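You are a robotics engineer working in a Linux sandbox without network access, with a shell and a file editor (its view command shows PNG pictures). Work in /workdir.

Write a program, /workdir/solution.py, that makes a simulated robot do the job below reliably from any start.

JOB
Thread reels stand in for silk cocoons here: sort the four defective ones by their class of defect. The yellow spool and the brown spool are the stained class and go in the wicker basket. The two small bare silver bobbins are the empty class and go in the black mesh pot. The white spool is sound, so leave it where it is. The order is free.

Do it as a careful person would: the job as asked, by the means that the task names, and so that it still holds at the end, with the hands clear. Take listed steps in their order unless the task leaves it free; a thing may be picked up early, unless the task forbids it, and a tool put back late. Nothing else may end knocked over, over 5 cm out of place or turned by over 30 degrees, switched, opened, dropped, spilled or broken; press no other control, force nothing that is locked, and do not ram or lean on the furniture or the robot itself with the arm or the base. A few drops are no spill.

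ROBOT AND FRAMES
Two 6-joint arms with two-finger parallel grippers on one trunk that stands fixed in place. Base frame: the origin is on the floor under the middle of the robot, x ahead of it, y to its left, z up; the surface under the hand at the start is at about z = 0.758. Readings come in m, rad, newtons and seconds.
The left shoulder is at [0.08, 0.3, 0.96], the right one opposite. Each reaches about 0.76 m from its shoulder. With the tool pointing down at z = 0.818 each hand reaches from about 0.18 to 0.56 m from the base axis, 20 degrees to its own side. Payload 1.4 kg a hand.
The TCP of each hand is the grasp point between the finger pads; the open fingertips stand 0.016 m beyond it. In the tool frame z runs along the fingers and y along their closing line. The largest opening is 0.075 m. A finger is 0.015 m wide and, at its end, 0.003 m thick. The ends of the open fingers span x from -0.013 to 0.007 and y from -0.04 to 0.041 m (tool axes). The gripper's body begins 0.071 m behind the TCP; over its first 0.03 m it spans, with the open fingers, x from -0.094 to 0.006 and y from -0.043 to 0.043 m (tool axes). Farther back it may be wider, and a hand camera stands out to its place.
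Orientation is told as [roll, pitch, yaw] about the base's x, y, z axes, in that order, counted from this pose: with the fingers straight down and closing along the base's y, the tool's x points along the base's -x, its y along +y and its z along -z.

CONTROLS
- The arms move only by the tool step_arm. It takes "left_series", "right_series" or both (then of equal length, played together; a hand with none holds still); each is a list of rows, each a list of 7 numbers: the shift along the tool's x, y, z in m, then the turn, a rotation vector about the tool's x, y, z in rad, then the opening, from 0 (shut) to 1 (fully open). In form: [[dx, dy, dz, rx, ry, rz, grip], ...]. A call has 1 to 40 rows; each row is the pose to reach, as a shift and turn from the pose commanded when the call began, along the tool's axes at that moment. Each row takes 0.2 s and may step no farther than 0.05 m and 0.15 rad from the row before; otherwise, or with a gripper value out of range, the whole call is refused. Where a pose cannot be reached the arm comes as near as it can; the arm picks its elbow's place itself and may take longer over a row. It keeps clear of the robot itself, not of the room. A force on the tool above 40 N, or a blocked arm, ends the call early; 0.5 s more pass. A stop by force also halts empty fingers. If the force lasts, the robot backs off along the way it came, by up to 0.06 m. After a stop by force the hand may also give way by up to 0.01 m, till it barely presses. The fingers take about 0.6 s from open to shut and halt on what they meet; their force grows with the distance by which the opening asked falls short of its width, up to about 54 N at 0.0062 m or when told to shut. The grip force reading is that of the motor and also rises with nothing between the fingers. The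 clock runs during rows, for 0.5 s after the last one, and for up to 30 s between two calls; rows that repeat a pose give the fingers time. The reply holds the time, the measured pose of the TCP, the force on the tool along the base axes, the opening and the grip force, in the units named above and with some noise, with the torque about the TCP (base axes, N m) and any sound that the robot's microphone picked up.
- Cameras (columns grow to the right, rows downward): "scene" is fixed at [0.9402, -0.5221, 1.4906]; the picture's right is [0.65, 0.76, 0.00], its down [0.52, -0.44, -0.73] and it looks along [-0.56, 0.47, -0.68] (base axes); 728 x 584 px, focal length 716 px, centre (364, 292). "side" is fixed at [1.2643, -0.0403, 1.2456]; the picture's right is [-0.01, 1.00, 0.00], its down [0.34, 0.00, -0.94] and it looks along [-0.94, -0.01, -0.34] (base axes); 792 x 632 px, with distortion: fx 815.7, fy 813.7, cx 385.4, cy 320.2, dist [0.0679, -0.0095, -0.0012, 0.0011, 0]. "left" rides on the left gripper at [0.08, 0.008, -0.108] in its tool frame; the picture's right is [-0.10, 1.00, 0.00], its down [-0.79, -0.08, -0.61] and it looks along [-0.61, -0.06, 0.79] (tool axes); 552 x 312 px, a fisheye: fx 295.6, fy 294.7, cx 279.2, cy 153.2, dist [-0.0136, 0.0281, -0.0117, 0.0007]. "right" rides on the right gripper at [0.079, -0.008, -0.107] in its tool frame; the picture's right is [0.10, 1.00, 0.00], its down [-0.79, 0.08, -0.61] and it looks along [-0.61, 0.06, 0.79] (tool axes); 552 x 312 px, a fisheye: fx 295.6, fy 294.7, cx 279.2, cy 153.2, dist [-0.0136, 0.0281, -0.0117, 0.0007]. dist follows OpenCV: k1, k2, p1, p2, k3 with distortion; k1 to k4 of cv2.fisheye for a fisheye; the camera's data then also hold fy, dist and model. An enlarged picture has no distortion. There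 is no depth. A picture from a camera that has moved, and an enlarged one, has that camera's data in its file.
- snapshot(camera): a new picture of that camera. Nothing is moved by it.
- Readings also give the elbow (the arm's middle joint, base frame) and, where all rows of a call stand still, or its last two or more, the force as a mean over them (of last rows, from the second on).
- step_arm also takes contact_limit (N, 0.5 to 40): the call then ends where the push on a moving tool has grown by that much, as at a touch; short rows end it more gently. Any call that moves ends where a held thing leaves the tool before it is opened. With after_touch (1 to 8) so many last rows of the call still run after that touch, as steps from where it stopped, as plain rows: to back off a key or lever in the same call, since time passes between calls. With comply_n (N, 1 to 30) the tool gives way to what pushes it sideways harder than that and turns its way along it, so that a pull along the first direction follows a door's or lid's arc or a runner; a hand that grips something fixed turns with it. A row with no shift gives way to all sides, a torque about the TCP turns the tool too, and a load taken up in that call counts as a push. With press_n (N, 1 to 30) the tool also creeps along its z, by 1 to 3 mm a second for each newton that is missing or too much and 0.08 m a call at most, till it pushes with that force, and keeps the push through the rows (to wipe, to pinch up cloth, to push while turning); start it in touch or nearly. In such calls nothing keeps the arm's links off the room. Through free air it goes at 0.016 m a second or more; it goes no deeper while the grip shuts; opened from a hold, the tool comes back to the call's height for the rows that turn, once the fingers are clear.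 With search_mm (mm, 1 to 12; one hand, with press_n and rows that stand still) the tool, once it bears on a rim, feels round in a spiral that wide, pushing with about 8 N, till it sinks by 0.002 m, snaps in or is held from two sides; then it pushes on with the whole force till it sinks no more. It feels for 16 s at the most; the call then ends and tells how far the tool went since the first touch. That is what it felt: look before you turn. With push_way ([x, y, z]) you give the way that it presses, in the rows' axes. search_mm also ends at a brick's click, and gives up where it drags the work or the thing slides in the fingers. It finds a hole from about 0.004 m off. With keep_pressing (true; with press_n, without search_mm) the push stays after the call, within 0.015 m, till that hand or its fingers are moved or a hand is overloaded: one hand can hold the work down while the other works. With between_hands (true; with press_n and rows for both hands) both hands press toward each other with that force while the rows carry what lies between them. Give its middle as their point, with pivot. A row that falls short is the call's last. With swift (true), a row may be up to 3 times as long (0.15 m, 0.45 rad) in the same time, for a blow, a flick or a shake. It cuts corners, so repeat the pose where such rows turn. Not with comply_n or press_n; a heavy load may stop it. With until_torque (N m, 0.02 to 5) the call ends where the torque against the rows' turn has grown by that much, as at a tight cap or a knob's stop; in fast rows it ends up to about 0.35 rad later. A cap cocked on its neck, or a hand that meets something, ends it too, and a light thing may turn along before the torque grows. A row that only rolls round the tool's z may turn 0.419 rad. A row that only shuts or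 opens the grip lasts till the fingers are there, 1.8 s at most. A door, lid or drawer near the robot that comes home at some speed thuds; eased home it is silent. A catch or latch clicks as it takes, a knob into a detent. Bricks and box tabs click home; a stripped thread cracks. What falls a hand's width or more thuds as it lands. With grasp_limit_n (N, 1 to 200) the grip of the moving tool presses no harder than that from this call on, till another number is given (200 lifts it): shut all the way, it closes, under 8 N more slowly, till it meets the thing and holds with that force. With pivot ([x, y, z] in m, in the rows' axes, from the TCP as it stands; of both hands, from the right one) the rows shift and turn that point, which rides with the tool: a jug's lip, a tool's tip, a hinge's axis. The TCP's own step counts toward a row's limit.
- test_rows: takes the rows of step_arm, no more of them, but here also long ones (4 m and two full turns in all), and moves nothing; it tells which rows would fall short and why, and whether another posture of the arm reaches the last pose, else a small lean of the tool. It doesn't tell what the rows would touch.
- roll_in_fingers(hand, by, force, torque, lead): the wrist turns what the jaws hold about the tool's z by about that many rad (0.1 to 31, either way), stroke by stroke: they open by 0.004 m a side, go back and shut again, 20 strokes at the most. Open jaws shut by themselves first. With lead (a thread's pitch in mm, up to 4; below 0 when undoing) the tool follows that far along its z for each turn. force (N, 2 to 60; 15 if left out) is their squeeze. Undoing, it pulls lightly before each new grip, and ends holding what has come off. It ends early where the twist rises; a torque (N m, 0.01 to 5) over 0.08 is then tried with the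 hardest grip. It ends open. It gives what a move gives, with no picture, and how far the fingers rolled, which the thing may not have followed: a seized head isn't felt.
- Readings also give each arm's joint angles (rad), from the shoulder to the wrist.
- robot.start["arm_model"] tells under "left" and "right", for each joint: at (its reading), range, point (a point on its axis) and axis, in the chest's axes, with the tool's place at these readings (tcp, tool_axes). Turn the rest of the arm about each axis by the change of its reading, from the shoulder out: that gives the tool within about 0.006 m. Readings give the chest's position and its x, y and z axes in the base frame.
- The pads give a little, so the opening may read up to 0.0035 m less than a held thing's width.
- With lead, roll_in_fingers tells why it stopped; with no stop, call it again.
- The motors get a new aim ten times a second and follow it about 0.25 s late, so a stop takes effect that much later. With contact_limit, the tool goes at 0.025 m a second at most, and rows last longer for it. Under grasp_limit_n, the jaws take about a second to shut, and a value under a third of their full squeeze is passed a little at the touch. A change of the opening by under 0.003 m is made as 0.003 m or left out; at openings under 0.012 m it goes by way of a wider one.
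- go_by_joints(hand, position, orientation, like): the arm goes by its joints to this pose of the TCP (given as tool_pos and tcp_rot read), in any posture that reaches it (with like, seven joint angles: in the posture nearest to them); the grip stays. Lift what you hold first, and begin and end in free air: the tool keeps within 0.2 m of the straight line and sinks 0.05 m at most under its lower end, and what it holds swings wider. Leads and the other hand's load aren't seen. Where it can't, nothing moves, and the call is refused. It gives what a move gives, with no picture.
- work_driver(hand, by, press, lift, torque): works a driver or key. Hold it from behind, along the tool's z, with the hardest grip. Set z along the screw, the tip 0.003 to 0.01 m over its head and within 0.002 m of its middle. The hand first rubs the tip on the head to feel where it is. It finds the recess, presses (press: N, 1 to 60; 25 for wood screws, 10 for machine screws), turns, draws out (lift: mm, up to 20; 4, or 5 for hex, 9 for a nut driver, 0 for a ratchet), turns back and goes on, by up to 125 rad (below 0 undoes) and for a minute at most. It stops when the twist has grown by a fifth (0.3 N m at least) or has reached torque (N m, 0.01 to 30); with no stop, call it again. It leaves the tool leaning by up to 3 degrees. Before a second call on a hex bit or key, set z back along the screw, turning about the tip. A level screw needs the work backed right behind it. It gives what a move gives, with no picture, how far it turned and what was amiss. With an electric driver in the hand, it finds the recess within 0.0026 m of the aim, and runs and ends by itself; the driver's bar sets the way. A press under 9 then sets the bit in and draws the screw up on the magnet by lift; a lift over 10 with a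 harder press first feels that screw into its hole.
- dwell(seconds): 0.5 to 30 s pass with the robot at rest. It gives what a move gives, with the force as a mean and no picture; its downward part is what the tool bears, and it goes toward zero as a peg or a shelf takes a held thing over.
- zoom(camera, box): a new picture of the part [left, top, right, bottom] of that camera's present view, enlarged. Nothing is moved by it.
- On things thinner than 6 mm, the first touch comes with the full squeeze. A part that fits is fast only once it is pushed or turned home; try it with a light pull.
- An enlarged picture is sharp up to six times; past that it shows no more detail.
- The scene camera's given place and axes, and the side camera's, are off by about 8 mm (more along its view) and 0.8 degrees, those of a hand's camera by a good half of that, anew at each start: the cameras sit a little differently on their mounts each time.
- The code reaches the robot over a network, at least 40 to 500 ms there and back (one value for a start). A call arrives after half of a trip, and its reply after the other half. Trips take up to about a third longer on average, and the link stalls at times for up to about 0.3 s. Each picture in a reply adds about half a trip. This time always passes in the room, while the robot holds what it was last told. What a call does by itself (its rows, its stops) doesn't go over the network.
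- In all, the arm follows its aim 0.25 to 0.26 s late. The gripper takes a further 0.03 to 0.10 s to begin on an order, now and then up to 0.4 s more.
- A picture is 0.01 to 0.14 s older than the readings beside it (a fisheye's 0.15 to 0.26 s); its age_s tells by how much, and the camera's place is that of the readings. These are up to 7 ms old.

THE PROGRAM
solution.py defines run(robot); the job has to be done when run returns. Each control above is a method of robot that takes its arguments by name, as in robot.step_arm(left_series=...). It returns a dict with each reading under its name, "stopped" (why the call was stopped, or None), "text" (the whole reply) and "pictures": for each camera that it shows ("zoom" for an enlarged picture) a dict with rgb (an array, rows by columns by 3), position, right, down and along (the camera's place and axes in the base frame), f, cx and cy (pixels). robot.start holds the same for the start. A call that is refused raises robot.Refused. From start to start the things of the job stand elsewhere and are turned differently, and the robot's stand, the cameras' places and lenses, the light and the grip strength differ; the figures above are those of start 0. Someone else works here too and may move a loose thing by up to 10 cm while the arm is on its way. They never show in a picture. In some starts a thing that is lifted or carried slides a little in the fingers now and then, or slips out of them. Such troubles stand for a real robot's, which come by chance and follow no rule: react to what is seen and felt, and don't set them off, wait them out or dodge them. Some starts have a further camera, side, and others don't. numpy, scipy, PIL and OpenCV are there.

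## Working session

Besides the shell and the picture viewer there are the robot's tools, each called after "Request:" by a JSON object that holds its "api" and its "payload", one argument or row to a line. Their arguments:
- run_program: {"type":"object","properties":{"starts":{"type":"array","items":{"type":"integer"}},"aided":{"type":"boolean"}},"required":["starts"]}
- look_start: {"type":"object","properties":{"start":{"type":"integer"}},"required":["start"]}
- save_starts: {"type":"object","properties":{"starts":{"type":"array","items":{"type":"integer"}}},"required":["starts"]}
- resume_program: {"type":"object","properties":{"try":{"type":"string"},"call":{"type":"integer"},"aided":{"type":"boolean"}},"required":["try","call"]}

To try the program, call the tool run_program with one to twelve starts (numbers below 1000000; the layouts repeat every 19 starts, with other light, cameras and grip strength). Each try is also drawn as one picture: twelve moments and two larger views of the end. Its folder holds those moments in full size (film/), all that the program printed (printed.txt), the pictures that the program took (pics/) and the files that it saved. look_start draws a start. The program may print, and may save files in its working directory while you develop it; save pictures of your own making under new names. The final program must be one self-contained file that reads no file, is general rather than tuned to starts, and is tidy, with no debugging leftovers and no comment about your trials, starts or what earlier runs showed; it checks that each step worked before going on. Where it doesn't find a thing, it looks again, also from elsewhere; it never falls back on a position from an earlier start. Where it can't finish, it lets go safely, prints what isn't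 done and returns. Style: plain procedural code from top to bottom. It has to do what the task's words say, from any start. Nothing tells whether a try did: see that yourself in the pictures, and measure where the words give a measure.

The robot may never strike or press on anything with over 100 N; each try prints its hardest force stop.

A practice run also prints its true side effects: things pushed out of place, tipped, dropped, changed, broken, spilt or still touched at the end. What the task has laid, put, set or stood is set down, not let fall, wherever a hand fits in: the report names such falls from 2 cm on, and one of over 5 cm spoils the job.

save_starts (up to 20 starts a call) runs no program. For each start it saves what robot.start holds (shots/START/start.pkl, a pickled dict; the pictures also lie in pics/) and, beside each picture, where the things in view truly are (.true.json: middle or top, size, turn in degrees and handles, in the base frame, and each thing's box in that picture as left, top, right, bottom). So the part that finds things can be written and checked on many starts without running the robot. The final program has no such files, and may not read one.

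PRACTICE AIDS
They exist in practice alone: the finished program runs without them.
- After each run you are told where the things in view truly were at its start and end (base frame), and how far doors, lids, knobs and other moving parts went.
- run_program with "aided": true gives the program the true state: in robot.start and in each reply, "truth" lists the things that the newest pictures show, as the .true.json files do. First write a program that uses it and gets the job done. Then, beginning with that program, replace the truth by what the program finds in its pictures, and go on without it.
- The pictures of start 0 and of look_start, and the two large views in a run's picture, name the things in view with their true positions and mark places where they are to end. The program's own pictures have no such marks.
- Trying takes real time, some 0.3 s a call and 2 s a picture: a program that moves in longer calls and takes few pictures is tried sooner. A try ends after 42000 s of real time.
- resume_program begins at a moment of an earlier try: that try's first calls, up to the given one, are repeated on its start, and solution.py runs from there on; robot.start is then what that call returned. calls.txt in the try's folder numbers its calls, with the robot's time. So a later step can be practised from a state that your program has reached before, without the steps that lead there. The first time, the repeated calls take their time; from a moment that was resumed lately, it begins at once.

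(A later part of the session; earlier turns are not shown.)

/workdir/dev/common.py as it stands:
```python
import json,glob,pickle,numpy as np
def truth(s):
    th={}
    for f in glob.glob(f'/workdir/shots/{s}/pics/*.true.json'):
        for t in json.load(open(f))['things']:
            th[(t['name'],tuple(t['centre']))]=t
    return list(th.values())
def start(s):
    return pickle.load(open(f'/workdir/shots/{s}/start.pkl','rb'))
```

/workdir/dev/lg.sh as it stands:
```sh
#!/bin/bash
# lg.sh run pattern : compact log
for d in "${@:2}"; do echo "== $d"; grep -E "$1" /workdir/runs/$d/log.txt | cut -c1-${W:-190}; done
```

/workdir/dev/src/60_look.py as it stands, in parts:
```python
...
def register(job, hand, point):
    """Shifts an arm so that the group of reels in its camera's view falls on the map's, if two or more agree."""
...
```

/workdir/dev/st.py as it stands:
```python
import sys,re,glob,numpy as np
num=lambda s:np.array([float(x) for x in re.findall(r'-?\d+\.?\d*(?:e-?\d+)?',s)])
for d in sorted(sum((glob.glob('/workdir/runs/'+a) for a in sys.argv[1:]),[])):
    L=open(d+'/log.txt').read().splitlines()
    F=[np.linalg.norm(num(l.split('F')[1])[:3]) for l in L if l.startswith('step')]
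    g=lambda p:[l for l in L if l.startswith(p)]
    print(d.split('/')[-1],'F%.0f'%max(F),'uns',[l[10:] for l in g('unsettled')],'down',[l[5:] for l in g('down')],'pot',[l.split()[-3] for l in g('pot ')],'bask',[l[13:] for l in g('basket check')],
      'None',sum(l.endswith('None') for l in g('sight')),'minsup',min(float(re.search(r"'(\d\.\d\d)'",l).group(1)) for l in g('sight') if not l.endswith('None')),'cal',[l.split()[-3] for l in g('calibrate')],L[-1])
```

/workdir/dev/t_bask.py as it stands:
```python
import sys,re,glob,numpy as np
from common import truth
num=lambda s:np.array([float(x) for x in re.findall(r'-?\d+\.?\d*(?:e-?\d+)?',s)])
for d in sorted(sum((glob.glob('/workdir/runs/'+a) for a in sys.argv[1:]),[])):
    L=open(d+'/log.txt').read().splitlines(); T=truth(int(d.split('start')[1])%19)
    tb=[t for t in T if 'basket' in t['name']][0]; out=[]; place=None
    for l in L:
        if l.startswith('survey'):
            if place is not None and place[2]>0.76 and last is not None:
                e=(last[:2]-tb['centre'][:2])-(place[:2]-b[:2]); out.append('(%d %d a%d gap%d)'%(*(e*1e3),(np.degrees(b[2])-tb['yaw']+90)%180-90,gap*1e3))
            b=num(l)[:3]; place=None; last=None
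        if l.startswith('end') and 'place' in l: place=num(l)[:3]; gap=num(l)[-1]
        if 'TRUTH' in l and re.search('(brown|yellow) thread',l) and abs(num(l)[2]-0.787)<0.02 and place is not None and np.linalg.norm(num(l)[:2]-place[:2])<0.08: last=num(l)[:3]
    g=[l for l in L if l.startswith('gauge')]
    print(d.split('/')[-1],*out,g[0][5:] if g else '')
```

Request:
{"api": "run_program", "payload": {
  "starts": [25,66,32,36,37,38],
  "aided": true
}}

```text
start 25: the program ran to its end; ended at 305 s after 191 calls; force stops 0; side effects: none; picture: runs/019_start25/film.png
truly, at the start (base frame, m): empty bobbin middle [0.483, -0.413, 0.764], turned 21.0 degrees; pen pot middle [0.574, -0.137, 0.807], turned -167.0 degrees; empty bobbin middle [0.392, -0.266, 0.764], turned -75.0 degrees; brown thread spool middle [0.496, -0.182, 0.779], turned 12.0 degrees; finished-work basket middle [0.623, 0.122, 0.808], turned -106.0 degrees; yellow thread spool middle [0.466, -0.264, 0.779], turned -72.0 degrees; white thread spool middle [0.593, -0.256, 0.779], turned -29.0 degrees; right table drawer middle [0.511, -0.58, 0.666], slid to 0.0 (shut 0.0, open 0.24); yellow marking chalk middle [0.567, -0.678, 0.761], turned -140.0 degrees
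truly, at the end (base frame, m): empty bobbin middle [0.578, -0.143, 0.768], turned 171.0 degrees; pen pot middle [0.574, -0.137, 0.807], turned -167.0 degrees; empty bobbin middle [0.59, -0.116, 0.771], turned -6.0 degrees; brown thread spool middle [0.586, 0.077, 0.787], turned 48.0 degrees; finished-work basket middle [0.623, 0.122, 0.808], turned -106.0 degrees; yellow thread spool middle [0.616, 0.174, 0.787], turned -35.0 degrees; white thread spool middle [0.593, -0.256, 0.779], turned -29.0 degrees; right table drawer middle [0.511, -0.58, 0.666], slid to 0.0 (shut 0.0, open 0.24); yellow marking chalk middle [0.567, -0.678, 0.761], turned -140.0 degrees; left table drawer middle [0.511, 0.7, 0.666], slid to 0.0 (shut 0.0, open 0.24)
truly, parts that move: right table drawer slides from 0 (shut) to 240 (open) mm: 0 at the start, 0 to 0 on the way, 0 at the end; left table drawer slides from 0 (shut) to 240 (open) mm: 0 at the start, 0 to 0 on the way, 0 at the end; middle table drawer slides from 0 (shut) to 240 (open) mm: 0 at the start, 0 to 0 on the way, 0 at the end; hand crank turns from 0 (shut) to 360 (open) degrees: -0 at the start, -0 to -0 on the way, -0 at the end; stitch length lever turns from 30 (shut) to -28 (open) degrees: 22 at the start, 22 to 22 on the way, 22 at the end; hand wheel turns from 0 (shut) to 360 (open) degrees: -0 at the start, -0 to -0 on the way, -0 at the end; winder spindle turns from 0 (shut) to 360 (open) degrees: 0 at the start, 0 to 0 on the way, 0 at the end; foot pressure screw turns from -180 (shut) to 180 (open) degrees: 0 at the start, 0 to 0 on the way, 0 at the end

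start 66: the program ran to its end; ended at 324 s after 198 calls; force stops 0; side effects: none; picture: runs/019_start66/film.png
truly, at the start (base frame, m): empty bobbin middle [0.548, -0.103, 0.764], turned 3.0 degrees; pen pot middle [0.694, -0.014, 0.807], turned -143.0 degrees; empty bobbin middle [0.467, -0.264, 0.764], turned 99.0 degrees; brown thread spool middle [0.545, -0.165, 0.779], turned 131.0 degrees; finished-work basket middle [0.587, 0.255, 0.808], turned 135.0 degrees; yellow thread spool middle [0.596, -0.323, 0.779], turned 166.0 degrees; white thread spool middle [0.581, -0.274, 0.779], turned 26.0 degrees; middle table drawer middle [0.511, -0.25, 0.666], slid to 0.0 (shut 0.0, open 0.24); right table drawer middle [0.511, -0.53, 0.666], slid to 0.0 (shut 0.0, open 0.24); yellow marking chalk middle [0.567, -0.628, 0.761], turned -140.0 degrees; mobile phone middle [0.735, -0.165, 0.762], turned -86.0 degrees; cut ankara piece middle [0.763, -0.307, 0.758], its own corners [[0.663, -0.232, 0.758], [0.664, -0.379, 0.758], [0.86, -0.379, 0.758], [0.859, -0.231, 0.759]], 100% lying open; quilted lining piece middle [0.762, -0.476, 0.759], its own corners [[0.666, -0.396, 0.758], [0.658, -0.544, 0.758], [0.856, -0.555, 0.759], [0.863, -0.406, 0.759]], 100% lying open
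truly, at the end (base frame, m): empty bobbin middle [0.679, -0.033, 0.771], turned 110.0 degrees; pen pot middle [0.694, -0.014, 0.807], turned -143.0 degrees; empty bobbin middle [0.696, -0.035, 0.768], turned 165.0 degrees; brown thread spool middle [0.538, 0.307, 0.787], turned 164.0 degrees; finished-work basket middle [0.587, 0.255, 0.808], turned 135.0 degrees; yellow thread spool middle [0.627, 0.221, 0.787], turned -106.0 degrees; white thread spool middle [0.581, -0.274, 0.779], turned 26.0 degrees; yellow marking chalk middle [0.567, -0.628, 0.761], turned -140.0 degrees; right table drawer middle [0.511, -0.53, 0.666], slid to 0.0 (shut 0.0, open 0.24)
truly, parts that move: middle table drawer slides from 0 (shut) to 240 (open) mm: 0 at the start, 0 to 0 on the way, 0 at the end; right table drawer slides from 0 (shut) to 240 (open) mm: 0 at the start, 0 to 0 on the way, 0 at the end; left table drawer slides from 0 (shut) to 240 (open) mm: 0 at the start, 0 to 0 on the way, 0 at the end; stitch length lever turns from 30 (shut) to -28 (open) degrees: 22 at the start, 22 to 22 on the way, 22 at the end; hand crank turns from 0 (shut) to 360 (open) degrees: -0 at the start, -0 to -0 on the way, -0 at the end; needle bar slides from -3 (shut) to 29 (open) mm: 7.7 at the start, 7.7 to 7.7 on the way, 7.7 at the end; foot pressure screw turns from -180 (shut) to 180 (open) degrees: 0 at the start, 0 to 0 on the way, 0 at the end; thread tension dial turns from -120 (shut) to 120 (open) degrees: 0 at the start, 0 to 0 on the way, 0 at the end

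start 32: the program ran to its end; ended at 297 s after 172 calls; force stops 0; side effects: none; picture: runs/019_start32/film.png
truly, at the start (base frame, m): empty bobbin middle [0.459, -0.249, 0.764], turned -50.0 degrees; pen pot middle [0.675, -0.032, 0.807], turned -102.0 degrees; empty bobbin middle [0.454, -0.175, 0.764], turned 116.0 degrees; brown thread spool middle [0.533, -0.143, 0.779], turned 55.0 degrees; finished-work basket middle [0.59, 0.248, 0.808], turned -179.0 degrees; yellow thread spool middle [0.649, -0.336, 0.779], turned -32.0 degrees; white thread spool middle [0.562, -0.281, 0.779], turned -9.0 degrees; middle table drawer middle [0.561, -0.3, 0.666], slid to 0.0 (shut 0.0, open 0.24); right table drawer middle [0.561, -0.58, 0.666], slid to 0.0 (shut 0.0, open 0.24); mobile phone middle [0.785, -0.215, 0.762], turned -86.0 degrees; cut ankara piece middle [0.813, -0.357, 0.758], its own corners [[0.713, -0.282, 0.758], [0.714, -0.429, 0.758], [0.91, -0.429, 0.758], [0.909, -0.281, 0.759]], 100% lying open
truly, at the end (base frame, m): empty bobbin middle [0.673, -0.057, 0.771], turned -35.0 degrees; pen pot middle [0.675, -0.034, 0.807], turned -102.0 degrees; empty bobbin middle [0.665, -0.028, 0.771], turned -79.0 degrees; brown thread spool middle [0.654, 0.25, 0.788], turned 95.0 degrees; finished-work basket middle [0.59, 0.248, 0.808], turned -179.0 degrees; yellow thread spool middle [0.518, 0.233, 0.788], turned 31.0 degrees; white thread spool middle [0.562, -0.281, 0.779], turned -9.0 degrees; right table drawer middle [0.561, -0.58, 0.666], slid to 0.0 (shut 0.0, open 0.24); yellow marking chalk middle [0.617, -0.678, 0.761], turned -140.0 degrees
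truly, parts that move: middle table drawer slides from 0 (shut) to 240 (open) mm: 0 at the start, 0 to 0 on the way, 0 at the end; right table drawer slides from 0 (shut) to 240 (open) mm: 0 at the start, 0 to 0 on the way, 0 at the end; left table drawer slides from 0 (shut) to 240 (open) mm: 0 at the start, 0 to 0 on the way, 0 at the end; thread take-up lever slides from -35 (shut) to 12 (open) mm: -0 at the start, -0 to -0 on the way, -0 at the end; needle bar slides from -3 (shut) to 29 (open) mm: 7.7 at the start, 7.7 to 7.7 on the way, 7.7 at the end; foot pressure screw turns from -180 (shut) to 180 (open) degrees: 0 at the start, 0 to 0 on the way, 0 at the end; stitch length lever turns from 30 (shut) to -28 (open) degrees: 22 at the start, 22 to 22 on the way, 22 at the end; thread tension dial turns from -120 (shut) to 120 (open) degrees: 0 at the start, 0 to 0 on the way, 0 at the end

start 36: the program ran to its end; ended at 358 s after 176 calls; force stops 0; side effects: none; picture: runs/019_start36/film.png
truly, at the start (base frame, m): empty bobbin middle [0.471, -0.315, 0.764], turned 27.0 degrees; pen pot middle [0.674, -0.091, 0.807], turned -26.0 degrees; empty bobbin middle [0.425, -0.316, 0.764], turned -86.0 degrees; brown thread spool middle [0.39, -0.062, 0.779], turned -90.0 degrees; finished-work basket middle [0.644, 0.175, 0.809], turned 95.0 degrees; yellow thread spool middle [0.573, -0.448, 0.779], turned 42.0 degrees; white thread spool middle [0.612, -0.297, 0.779], turned 6.0 degrees; right table drawer middle [0.511, -0.58, 0.666], slid to 0.0 (shut 0.0, open 0.24); yellow marking chalk middle [0.567, -0.678, 0.761], turned -140.0 degrees; middle table drawer middle [0.511, -0.3, 0.666], slid to 0.0 (shut 0.0, open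 0.24)
truly, at the end (base frame, m): empty bobbin middle [0.674, -0.093, 0.768], turned 97.0 degrees; pen pot middle [0.673, -0.09, 0.807], turned -26.0 degrees; empty bobbin middle [0.695, -0.083, 0.768], turned -104.0 degrees; brown thread spool middle [0.61, 0.247, 0.789], turned -38.0 degrees; finished-work basket middle [0.644, 0.174, 0.809], turned 94.0 degrees; yellow thread spool middle [0.604, 0.186, 0.788], turned 137.0 degrees; white thread spool middle [0.612, -0.297, 0.779], turned 6.0 degrees; right table drawer middle [0.511, -0.58, 0.666], slid to 0.0 (shut 0.0, open 0.24); yellow marking chalk middle [0.567, -0.678, 0.761], turned -140.0 degrees
truly, parts that move: right table drawer slides from 0 (shut) to 240 (open) mm: 0 at the start, 0 to 0 on the way, 0 at the end; middle table drawer slides from 0 (shut) to 240 (open) mm: 0 at the start, 0 to 0 on the way, 0 at the end; left table drawer slides from 0 (shut) to 240 (open) mm: 0 at the start, 0 to 0 on the way, 0 at the end; needle bar slides from -3 (shut) to 29 (open) mm: 7.7 at the start, 7.7 to 7.7 on the way, 7.7 at the end; stitch length lever turns from 30 (shut) to -28 (open) degrees: 22 at the start, 22 to 22 on the way, 22 at the end; foot pressure screw turns from -180 (shut) to 180 (open) degrees: 0 at the start, 0 to 0 on the way, 0 at the end; presser foot slides from 0 (shut) to 10 (open) mm: 1 at the start, 1 to 1 on the way, 1 at the end; winder spindle turns from 0 (shut) to 360 (open) degrees: 0 at the start, 0 to 0 on the way, 0 at the end

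start 37: the program ran to its end; ended at 255 s after 163 calls; force stops 0; side effects: none; picture: runs/019_start37/film.png
truly, at the start (base frame, m): empty bobbin middle [0.485, -0.182, 0.764], turned -7.0 degrees; pen pot middle [0.722, -0.015, 0.807], turned -90.0 degrees; empty bobbin middle [0.543, -0.074, 0.764], turned 139.0 degrees; brown thread spool middle [0.496, -0.093, 0.779], turned -14.0 degrees; finished-work basket middle [0.636, 0.243, 0.808], turned -69.0 degrees; yellow thread spool middle [0.523, -0.339, 0.779], turned -171.0 degrees; white thread spool middle [0.533, -0.291, 0.779], turned 69.0 degrees; middle table drawer middle [0.561, -0.25, 0.666], slid to 0.0 (shut 0.0, open 0.24); right table drawer middle [0.561, -0.53, 0.666], slid to 0.0 (shut 0.0, open 0.24); yellow marking chalk middle [0.617, -0.628, 0.761], turned -140.0 degrees; mobile phone middle [0.785, -0.165, 0.762], turned -86.0 degrees; cut ankara piece middle [0.813, -0.307, 0.758], its own corners [[0.713, -0.232, 0.758], [0.714, -0.379, 0.758], [0.91, -0.379, 0.758], [0.909, -0.231, 0.759]], 100% lying open
truly, at the end (base frame, m): empty bobbin middle [0.7, -0.006, 0.771], turned -136.0 degrees; pen pot middle [0.722, -0.015, 0.807], turned -90.0 degrees; empty bobbin middle [0.727, -0.005, 0.771], turned -19.0 degrees; brown thread spool middle [0.612, 0.233, 0.787], turned 50.0 degrees; finished-work basket middle [0.636, 0.243, 0.808], turned -69.0 degrees; yellow thread spool middle [0.597, 0.28, 0.787], turned -158.0 degrees; white thread spool middle [0.533, -0.291, 0.779], turned 69.0 degrees; right table drawer middle [0.561, -0.53, 0.666], slid to 0.0 (shut 0.0, open 0.24); yellow marking chalk middle [0.617, -0.628, 0.761], turned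 -140.0 degrees
truly, parts that move: middle table drawer slides from 0 (shut) to 240 (open) mm: 0 at the start, 0 to 0 on the way, 0 at the end; right table drawer slides from 0 (shut) to 240 (open) mm: 0 at the start, 0 to 0 on the way, 0 at the end; stitch length lever turns from 30 (shut) to -28 (open) degrees: 22 at the start, 22 to 22 on the way, 22 at the end; winder spindle turns from 0 (shut) to 360 (open) degrees: 0 at the start, 0 to 0 on the way, 0 at the end; needle bar slides from -3 (shut) to 29 (open) mm: 7.7 at the start, 7.7 to 7.7 on the way, 7.7 at the end; foot pressure screw turns from -180 (shut) to 180 (open) degrees: 0 at the start, 0 to 0 on the way, 0 at the end; presser foot slides from 0 (shut) to 10 (open) mm: 1 at the start, 1 to 1 on the way, 1 at the end; hand crank turns from 0 (shut) to 360 (open) degrees: -0 at the start, -0 to -0 on the way, -0 at the end

start 38: the program ran to its end; ended at 291 s after 165 calls; force stops 0; side effects: none; picture: runs/019_start38/film.png
truly, at the start (base frame, m): empty bobbin middle [0.433, -0.227, 0.764], turned 173.0 degrees; pen pot middle [0.646, -0.04, 0.807], turned -83.0 degrees; empty bobbin middle [0.506, -0.164, 0.764], turned 158.0 degrees; brown thread spool middle [0.413, -0.154, 0.779], turned 133.0 degrees; finished-work basket middle [0.602, 0.174, 0.808], turned -176.0 degrees; yellow thread spool middle [0.386, -0.376, 0.779], turned 166.0 degrees; white thread spool middle [0.572, -0.332, 0.779], turned -136.0 degrees; middle table drawer middle [0.461, -0.25, 0.666], slid to 0.0 (shut 0.0, open 0.24); right table drawer middle [0.461, -0.53, 0.666], slid to 0.0 (shut 0.0, open 0.24); mobile phone middle [0.685, -0.165, 0.762], turned -86.0 degrees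; cut ankara piece middle [0.713, -0.307, 0.758], its own corners [[0.613, -0.232, 0.758], [0.614, -0.379, 0.758], [0.81, -0.379, 0.758], [0.809, -0.231, 0.759]], 100% lying open; yellow marking chalk middle [0.517, -0.628, 0.761], turned -140.0 degrees; quilted lining piece middle [0.712, -0.476, 0.759], its own corners [[0.616, -0.396, 0.758], [0.608, -0.544, 0.758], [0.806, -0.555, 0.759], [0.813, -0.406, 0.759]], 100% lying open; phone pouch middle [0.795, 0.409, 0.765], its own corners [[0.637, 0.444, 0.759], [0.637, 0.35, 0.759], [0.908, 0.343, 0.761], [0.927, 0.474, 0.764]], 100% lying open
truly, at the end (base frame, m): empty bobbin middle [0.626, -0.03, 0.768], turned -91.0 degrees; pen pot middle [0.646, -0.04, 0.807], turned -83.0 degrees; empty bobbin middle [0.642, -0.048, 0.768], turned 176.0 degrees; brown thread spool middle [0.674, 0.156, 0.787], turned 172.0 degrees; finished-work basket middle [0.602, 0.174, 0.808], turned -176.0 degrees; yellow thread spool middle [0.531, 0.16, 0.787], turned -97.0 degrees; white thread spool middle [0.572, -0.332, 0.779], turned -136.0 degrees; yellow marking chalk middle [0.517, -0.628, 0.761], turned -140.0 degrees; right table drawer middle [0.461, -0.53, 0.666], slid to 0.0 (shut 0.0, open 0.24)
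truly, parts that move: middle table drawer slides from 0 (shut) to 240 (open) mm: 0 at the start, 0 to 0 on the way, 0 at the end; right table drawer slides from 0 (shut) to 240 (open) mm: 0 at the start, 0 to 0 on the way, 0 at the end; left table drawer slides from 0 (shut) to 240 (open) mm: 0 at the start, 0 to 0 on the way, 0 at the end; stitch length lever turns from 30 (shut) to -28 (open) degrees: 22 at the start, 22 to 22 on the way, 22 at the end; winder spindle turns from 0 (shut) to 360 (open) degrees: 0 at the start, 0 to 0 on the way, 0 at the end; hand wheel turns from 0 (shut) to 360 (open) degrees: -0 at the start, -0 to -0 on the way, -0 at the end; bobbin winder lever turns from 0 (shut) to 50 (open) degrees: 0 at the start, 0 to 0 on the way, 0 at the end; needle bar slides from -3 (shut) to 29 (open) mm: 7.7 at the start, 7.7 to 7.7 on the way, 7.7 at the end
```

```bash
cd /workdir/dev; W=130 ./lg.sh '^register|SETBACK|Traceback' 019_start{25,66,32,36,37,38}; python3 st.py '019_*'; python3 t_bask.py '019_*' | cut -c1-70; grep -h '^pot ' ../runs/019_*/log.txt
```

```text
== 019_start25
register right 5 [5 1 5 5 1 5 5] [[-7.0, 14.0], [14.0, 97.0], [-16.0, 15.0], [-10.0, 17.0], [-41.0, -65.0], [-6.0, 21.0], [-22.0, 
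register left 1 [1] [[1.0, -18.0]]
== 019_start66
register right 2 [2 2] [[33.0, 55.0], [25.0, 55.0]]
register left 2 [2 2] [[-7.0, -10.0], [-11.0, -5.0]]
== 019_start32
register left 2 [2 2] [[6.0, -7.0], [-6.0, -6.0]]
register right 4 [3 1 1 3 4 2] [[-19.0, -9.0], [-13.0, -83.0], [-29.0, 62.0], [-23.0, -12.0], [-27.0, -1.0], [-38.0, 8.0]]
== 019_start36
register left 1 [1] [[13.0, -7.0]]
register right 3 [2 2] [[-4.0, -2.0], [-8.0, -4.0]]
== 019_start37
register left 2 [2 1 2] [[4.0, -34.0], [69.0, 71.0], [11.0, -38.0]]
register right 3 [3 3 1 3] [[8.0, 25.0], [11.0, 25.0], [-46.0, -82.0], [13.0, 27.0]]
== 019_start38
register right 4 [4 1 4 4 1 4] [[-6.0, 4.0], [-85.0, -64.0], [-12.0, -0.0], [-17.0, -2.0], [56.0, 62.0], [-13.0, -3.0]]
register left 2 [2 1 2 1] [[1.0, -19.0], [4.0, 90.0], [2.0, -27.0], [75.0, 37.0]]
019_start25 F11 uns [] down ['2.6', '1.4', '-0.2', '-1.6'] pot ['0.55', '0.51'] bask ['[-0. -1.]', '[ 1. -1.]'] None 0 minsup 0.79 cal ['0.94', '1.00'] cpu 61
019_start32 F18 uns [] down ['-4.7', '0.4', '-1.6'] pot ['0.80', '0.79'] bask ['[1. 0.]', '[ 1. -0.]'] None 0 minsup 0.74 cal ['0.99', '0.96'] cpu 40
019_start36 F13 uns ['[0.5 1.1 3.2]'] down ['-3.1', '0.3', '-2.1'] pot ['0.78', '0.79'] bask ['[-0. -0.]', '[ 1. -4.]'] None 0 minsup 0.75 cal ['0.97', '0.97'] cpu 59
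019_start37 F16 uns [] down ['-1.3', '5.9', '0.3'] pot ['0.55', '0.70'] bask ['[ 1. -0.]', '[ 1. -1.]'] None 1 minsup 0.82 cal ['0.99', '0.99'] cpu 44
019_start38 F15 uns [] down ['2.0', '-2.5', '-2.9'] pot ['0.67', '0.73'] bask ['[ 2. -1.]', '[ 0. -1.]'] None 0 minsup 0.86 cal ['0.94', '0.90'] cpu 54
019_start66 F13 uns [] down ['1.4', '0.7', '1.8', '-0.5'] pot ['0.72', '0.73'] bask ['[-0.  0.]', '[1. 0.]'] None 0 minsup 0.76 cal ['0.96', '1.00'] cpu 52
019_start25 (3 2 a0 gap28) (3 -4 a0 gap24)  [-0.0123 -0.0127 -0.0121] 
019_start32 (0 -3 a0 gap33) (-1 -5 a0 gap30)  [-0.0149 -0.0145 -0.014 
019_start36 (6 8 a0 gap28) (0 6 a0 gap21)  [-0.0098 -0.0079 -0.0037] [
019_start37 (1 -14 a-1 gap24) (1 -11 a-1 gap30)  [-0.0083 -0.0066 -0.0
019_start38 (0 -3 a0 gap32) (6 -6 a0 gap39)  [ 0.0004 -0.0021  0.001 ]
019_start66 (6 1 a0 gap33) (5 6 a0 gap40)  [0.0157 0.0177 0.0187] [-0.
pot [-1.   0.  -1.8] 0.55 tilt 25
pot [ 1.   1.  -0.9] 0.51 tilt 25
pot [12.   4.  -9.6] 0.80 tilt 55
pot [16.   2.  -9.6] 0.79 tilt 50
pot [-4.  5.  7.] 0.78 tilt 45
pot [-3.  5.  7.] 0.79 tilt 45
pot [-6.  -2.  12.2] 0.55 tilt 65
pot [-3.  -7.   9.6] 0.70 tilt 65
pot [1.  0.  2.6] 0.67 tilt 45
pot [-4.   0.   4.4] 0.73 tilt 45
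pot [-7.  -6.   3.5] 0.72 tilt 60
pot [-13.  -13.    5.2] 0.73 tilt 60
```

```bash
cd /workdir/dev
cat > nm.py <<'E'
"""near misses per run"""
import sys,re,glob,numpy as np
num=lambda s:np.array([float(x) for x in re.findall(r'-?\d+\.?\d*(?:e-?\d+)?',s)])
for d in sorted(sum((glob.glob('/workdir/runs/'+a) for a in sys.argv[1:]),[])):
    L=open(d+'/log.txt').read().splitlines(); g=lambda p:[l for l in L if l.startswith(p)]
    mv={}
    for n in ('pen pot','finished-work basket','white thread spool'):
        P=np.array([num(l)[:3] for l in L if 'TRUTH '+n in l]); mv[n[0]]=round(np.linalg.norm(P-P[0],axis=1).max()*1e3)
    F=max(np.linalg.norm(num(l.split('F')[1])[:3]) for l in g('step'))
    held=[num(l)[:3] for l in g('held')]
    first=[np.linalg.norm(num(l.split('dev')[1])[:3]) for l in g('sight') if 'doubt 0.075' in l and 'dev' in l]
    last=[np.abs(num(l.split('dev')[1])[:3]).max() for l in g('sight') if 'doubt 0.008' in l and 'dev' in l and 'scene' not in l]
    hn=sum(l.endswith('None') for l in g('sight') if 'scene' not in l)
    print(d.split('_')[-1],'moved',mv,'F%.0f'%F,'held y%.1f xz%.0f'%(max(abs(h[1]) for h in held),max(np.hypot(h[0],h[2]) for h in held)),'first %.0f last %.0f'%(max(first),max(last)),
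      'handNone',hn,'pot',[l.split()[-3] for l in g('pot ')],'cal',min(l.split()[-3] for l in g('calibrate')),'down',[round(float(l[5:])) for l in g('down')],'uns',len(g('unsettled')),'setb',len(g('SETBACK')),'found',len(g('found')))
E
python3 nm.py '019_*'
```

```text
start25 moved {'p': 0, 'f': 0, 'w': 0} F11 held y0.2 xz9 first 18 last 1 handNone 0 pot ['0.55', '0.51'] cal 0.94 down [3, 1, 0, -2] uns 0 setb 0 found 0
start32 moved {'p': 2, 'f': 0, 'w': 0} F18 held y0.4 xz8 first 23 last 2 handNone 0 pot ['0.80', '0.79'] cal 0.96 down [-5, 0, -2] uns 0 setb 0 found 0
start36 moved {'p': 0, 'f': 0, 'w': 0} F13 held y0.3 xz3 first 17 last 2 handNone 0 pot ['0.78', '0.79'] cal 0.97 down [-3, 0, -2] uns 1 setb 0 found 0
start37 moved {'p': 0, 'f': 0, 'w': 0} F16 held y0.2 xz3 first 15 last 1 handNone 1 pot ['0.55', '0.70'] cal 0.99 down [-1, 6, 0] uns 0 setb 0 found 0
start38 moved {'p': 0, 'f': 0, 'w': 0} F15 held y0.2 xz8 first 8 last 1 handNone 0 pot ['0.67', '0.73'] cal 0.90 down [2, -2, -3] uns 0 setb 0 found 0
start66 moved {'p': 0, 'f': 0, 'w': 0} F13 held y0.2 xz12 first 22 last 1 handNone 0 pot ['0.72', '0.73'] cal 0.96 down [1, 1, 2, 0] uns 0 setb 0 found 0
```

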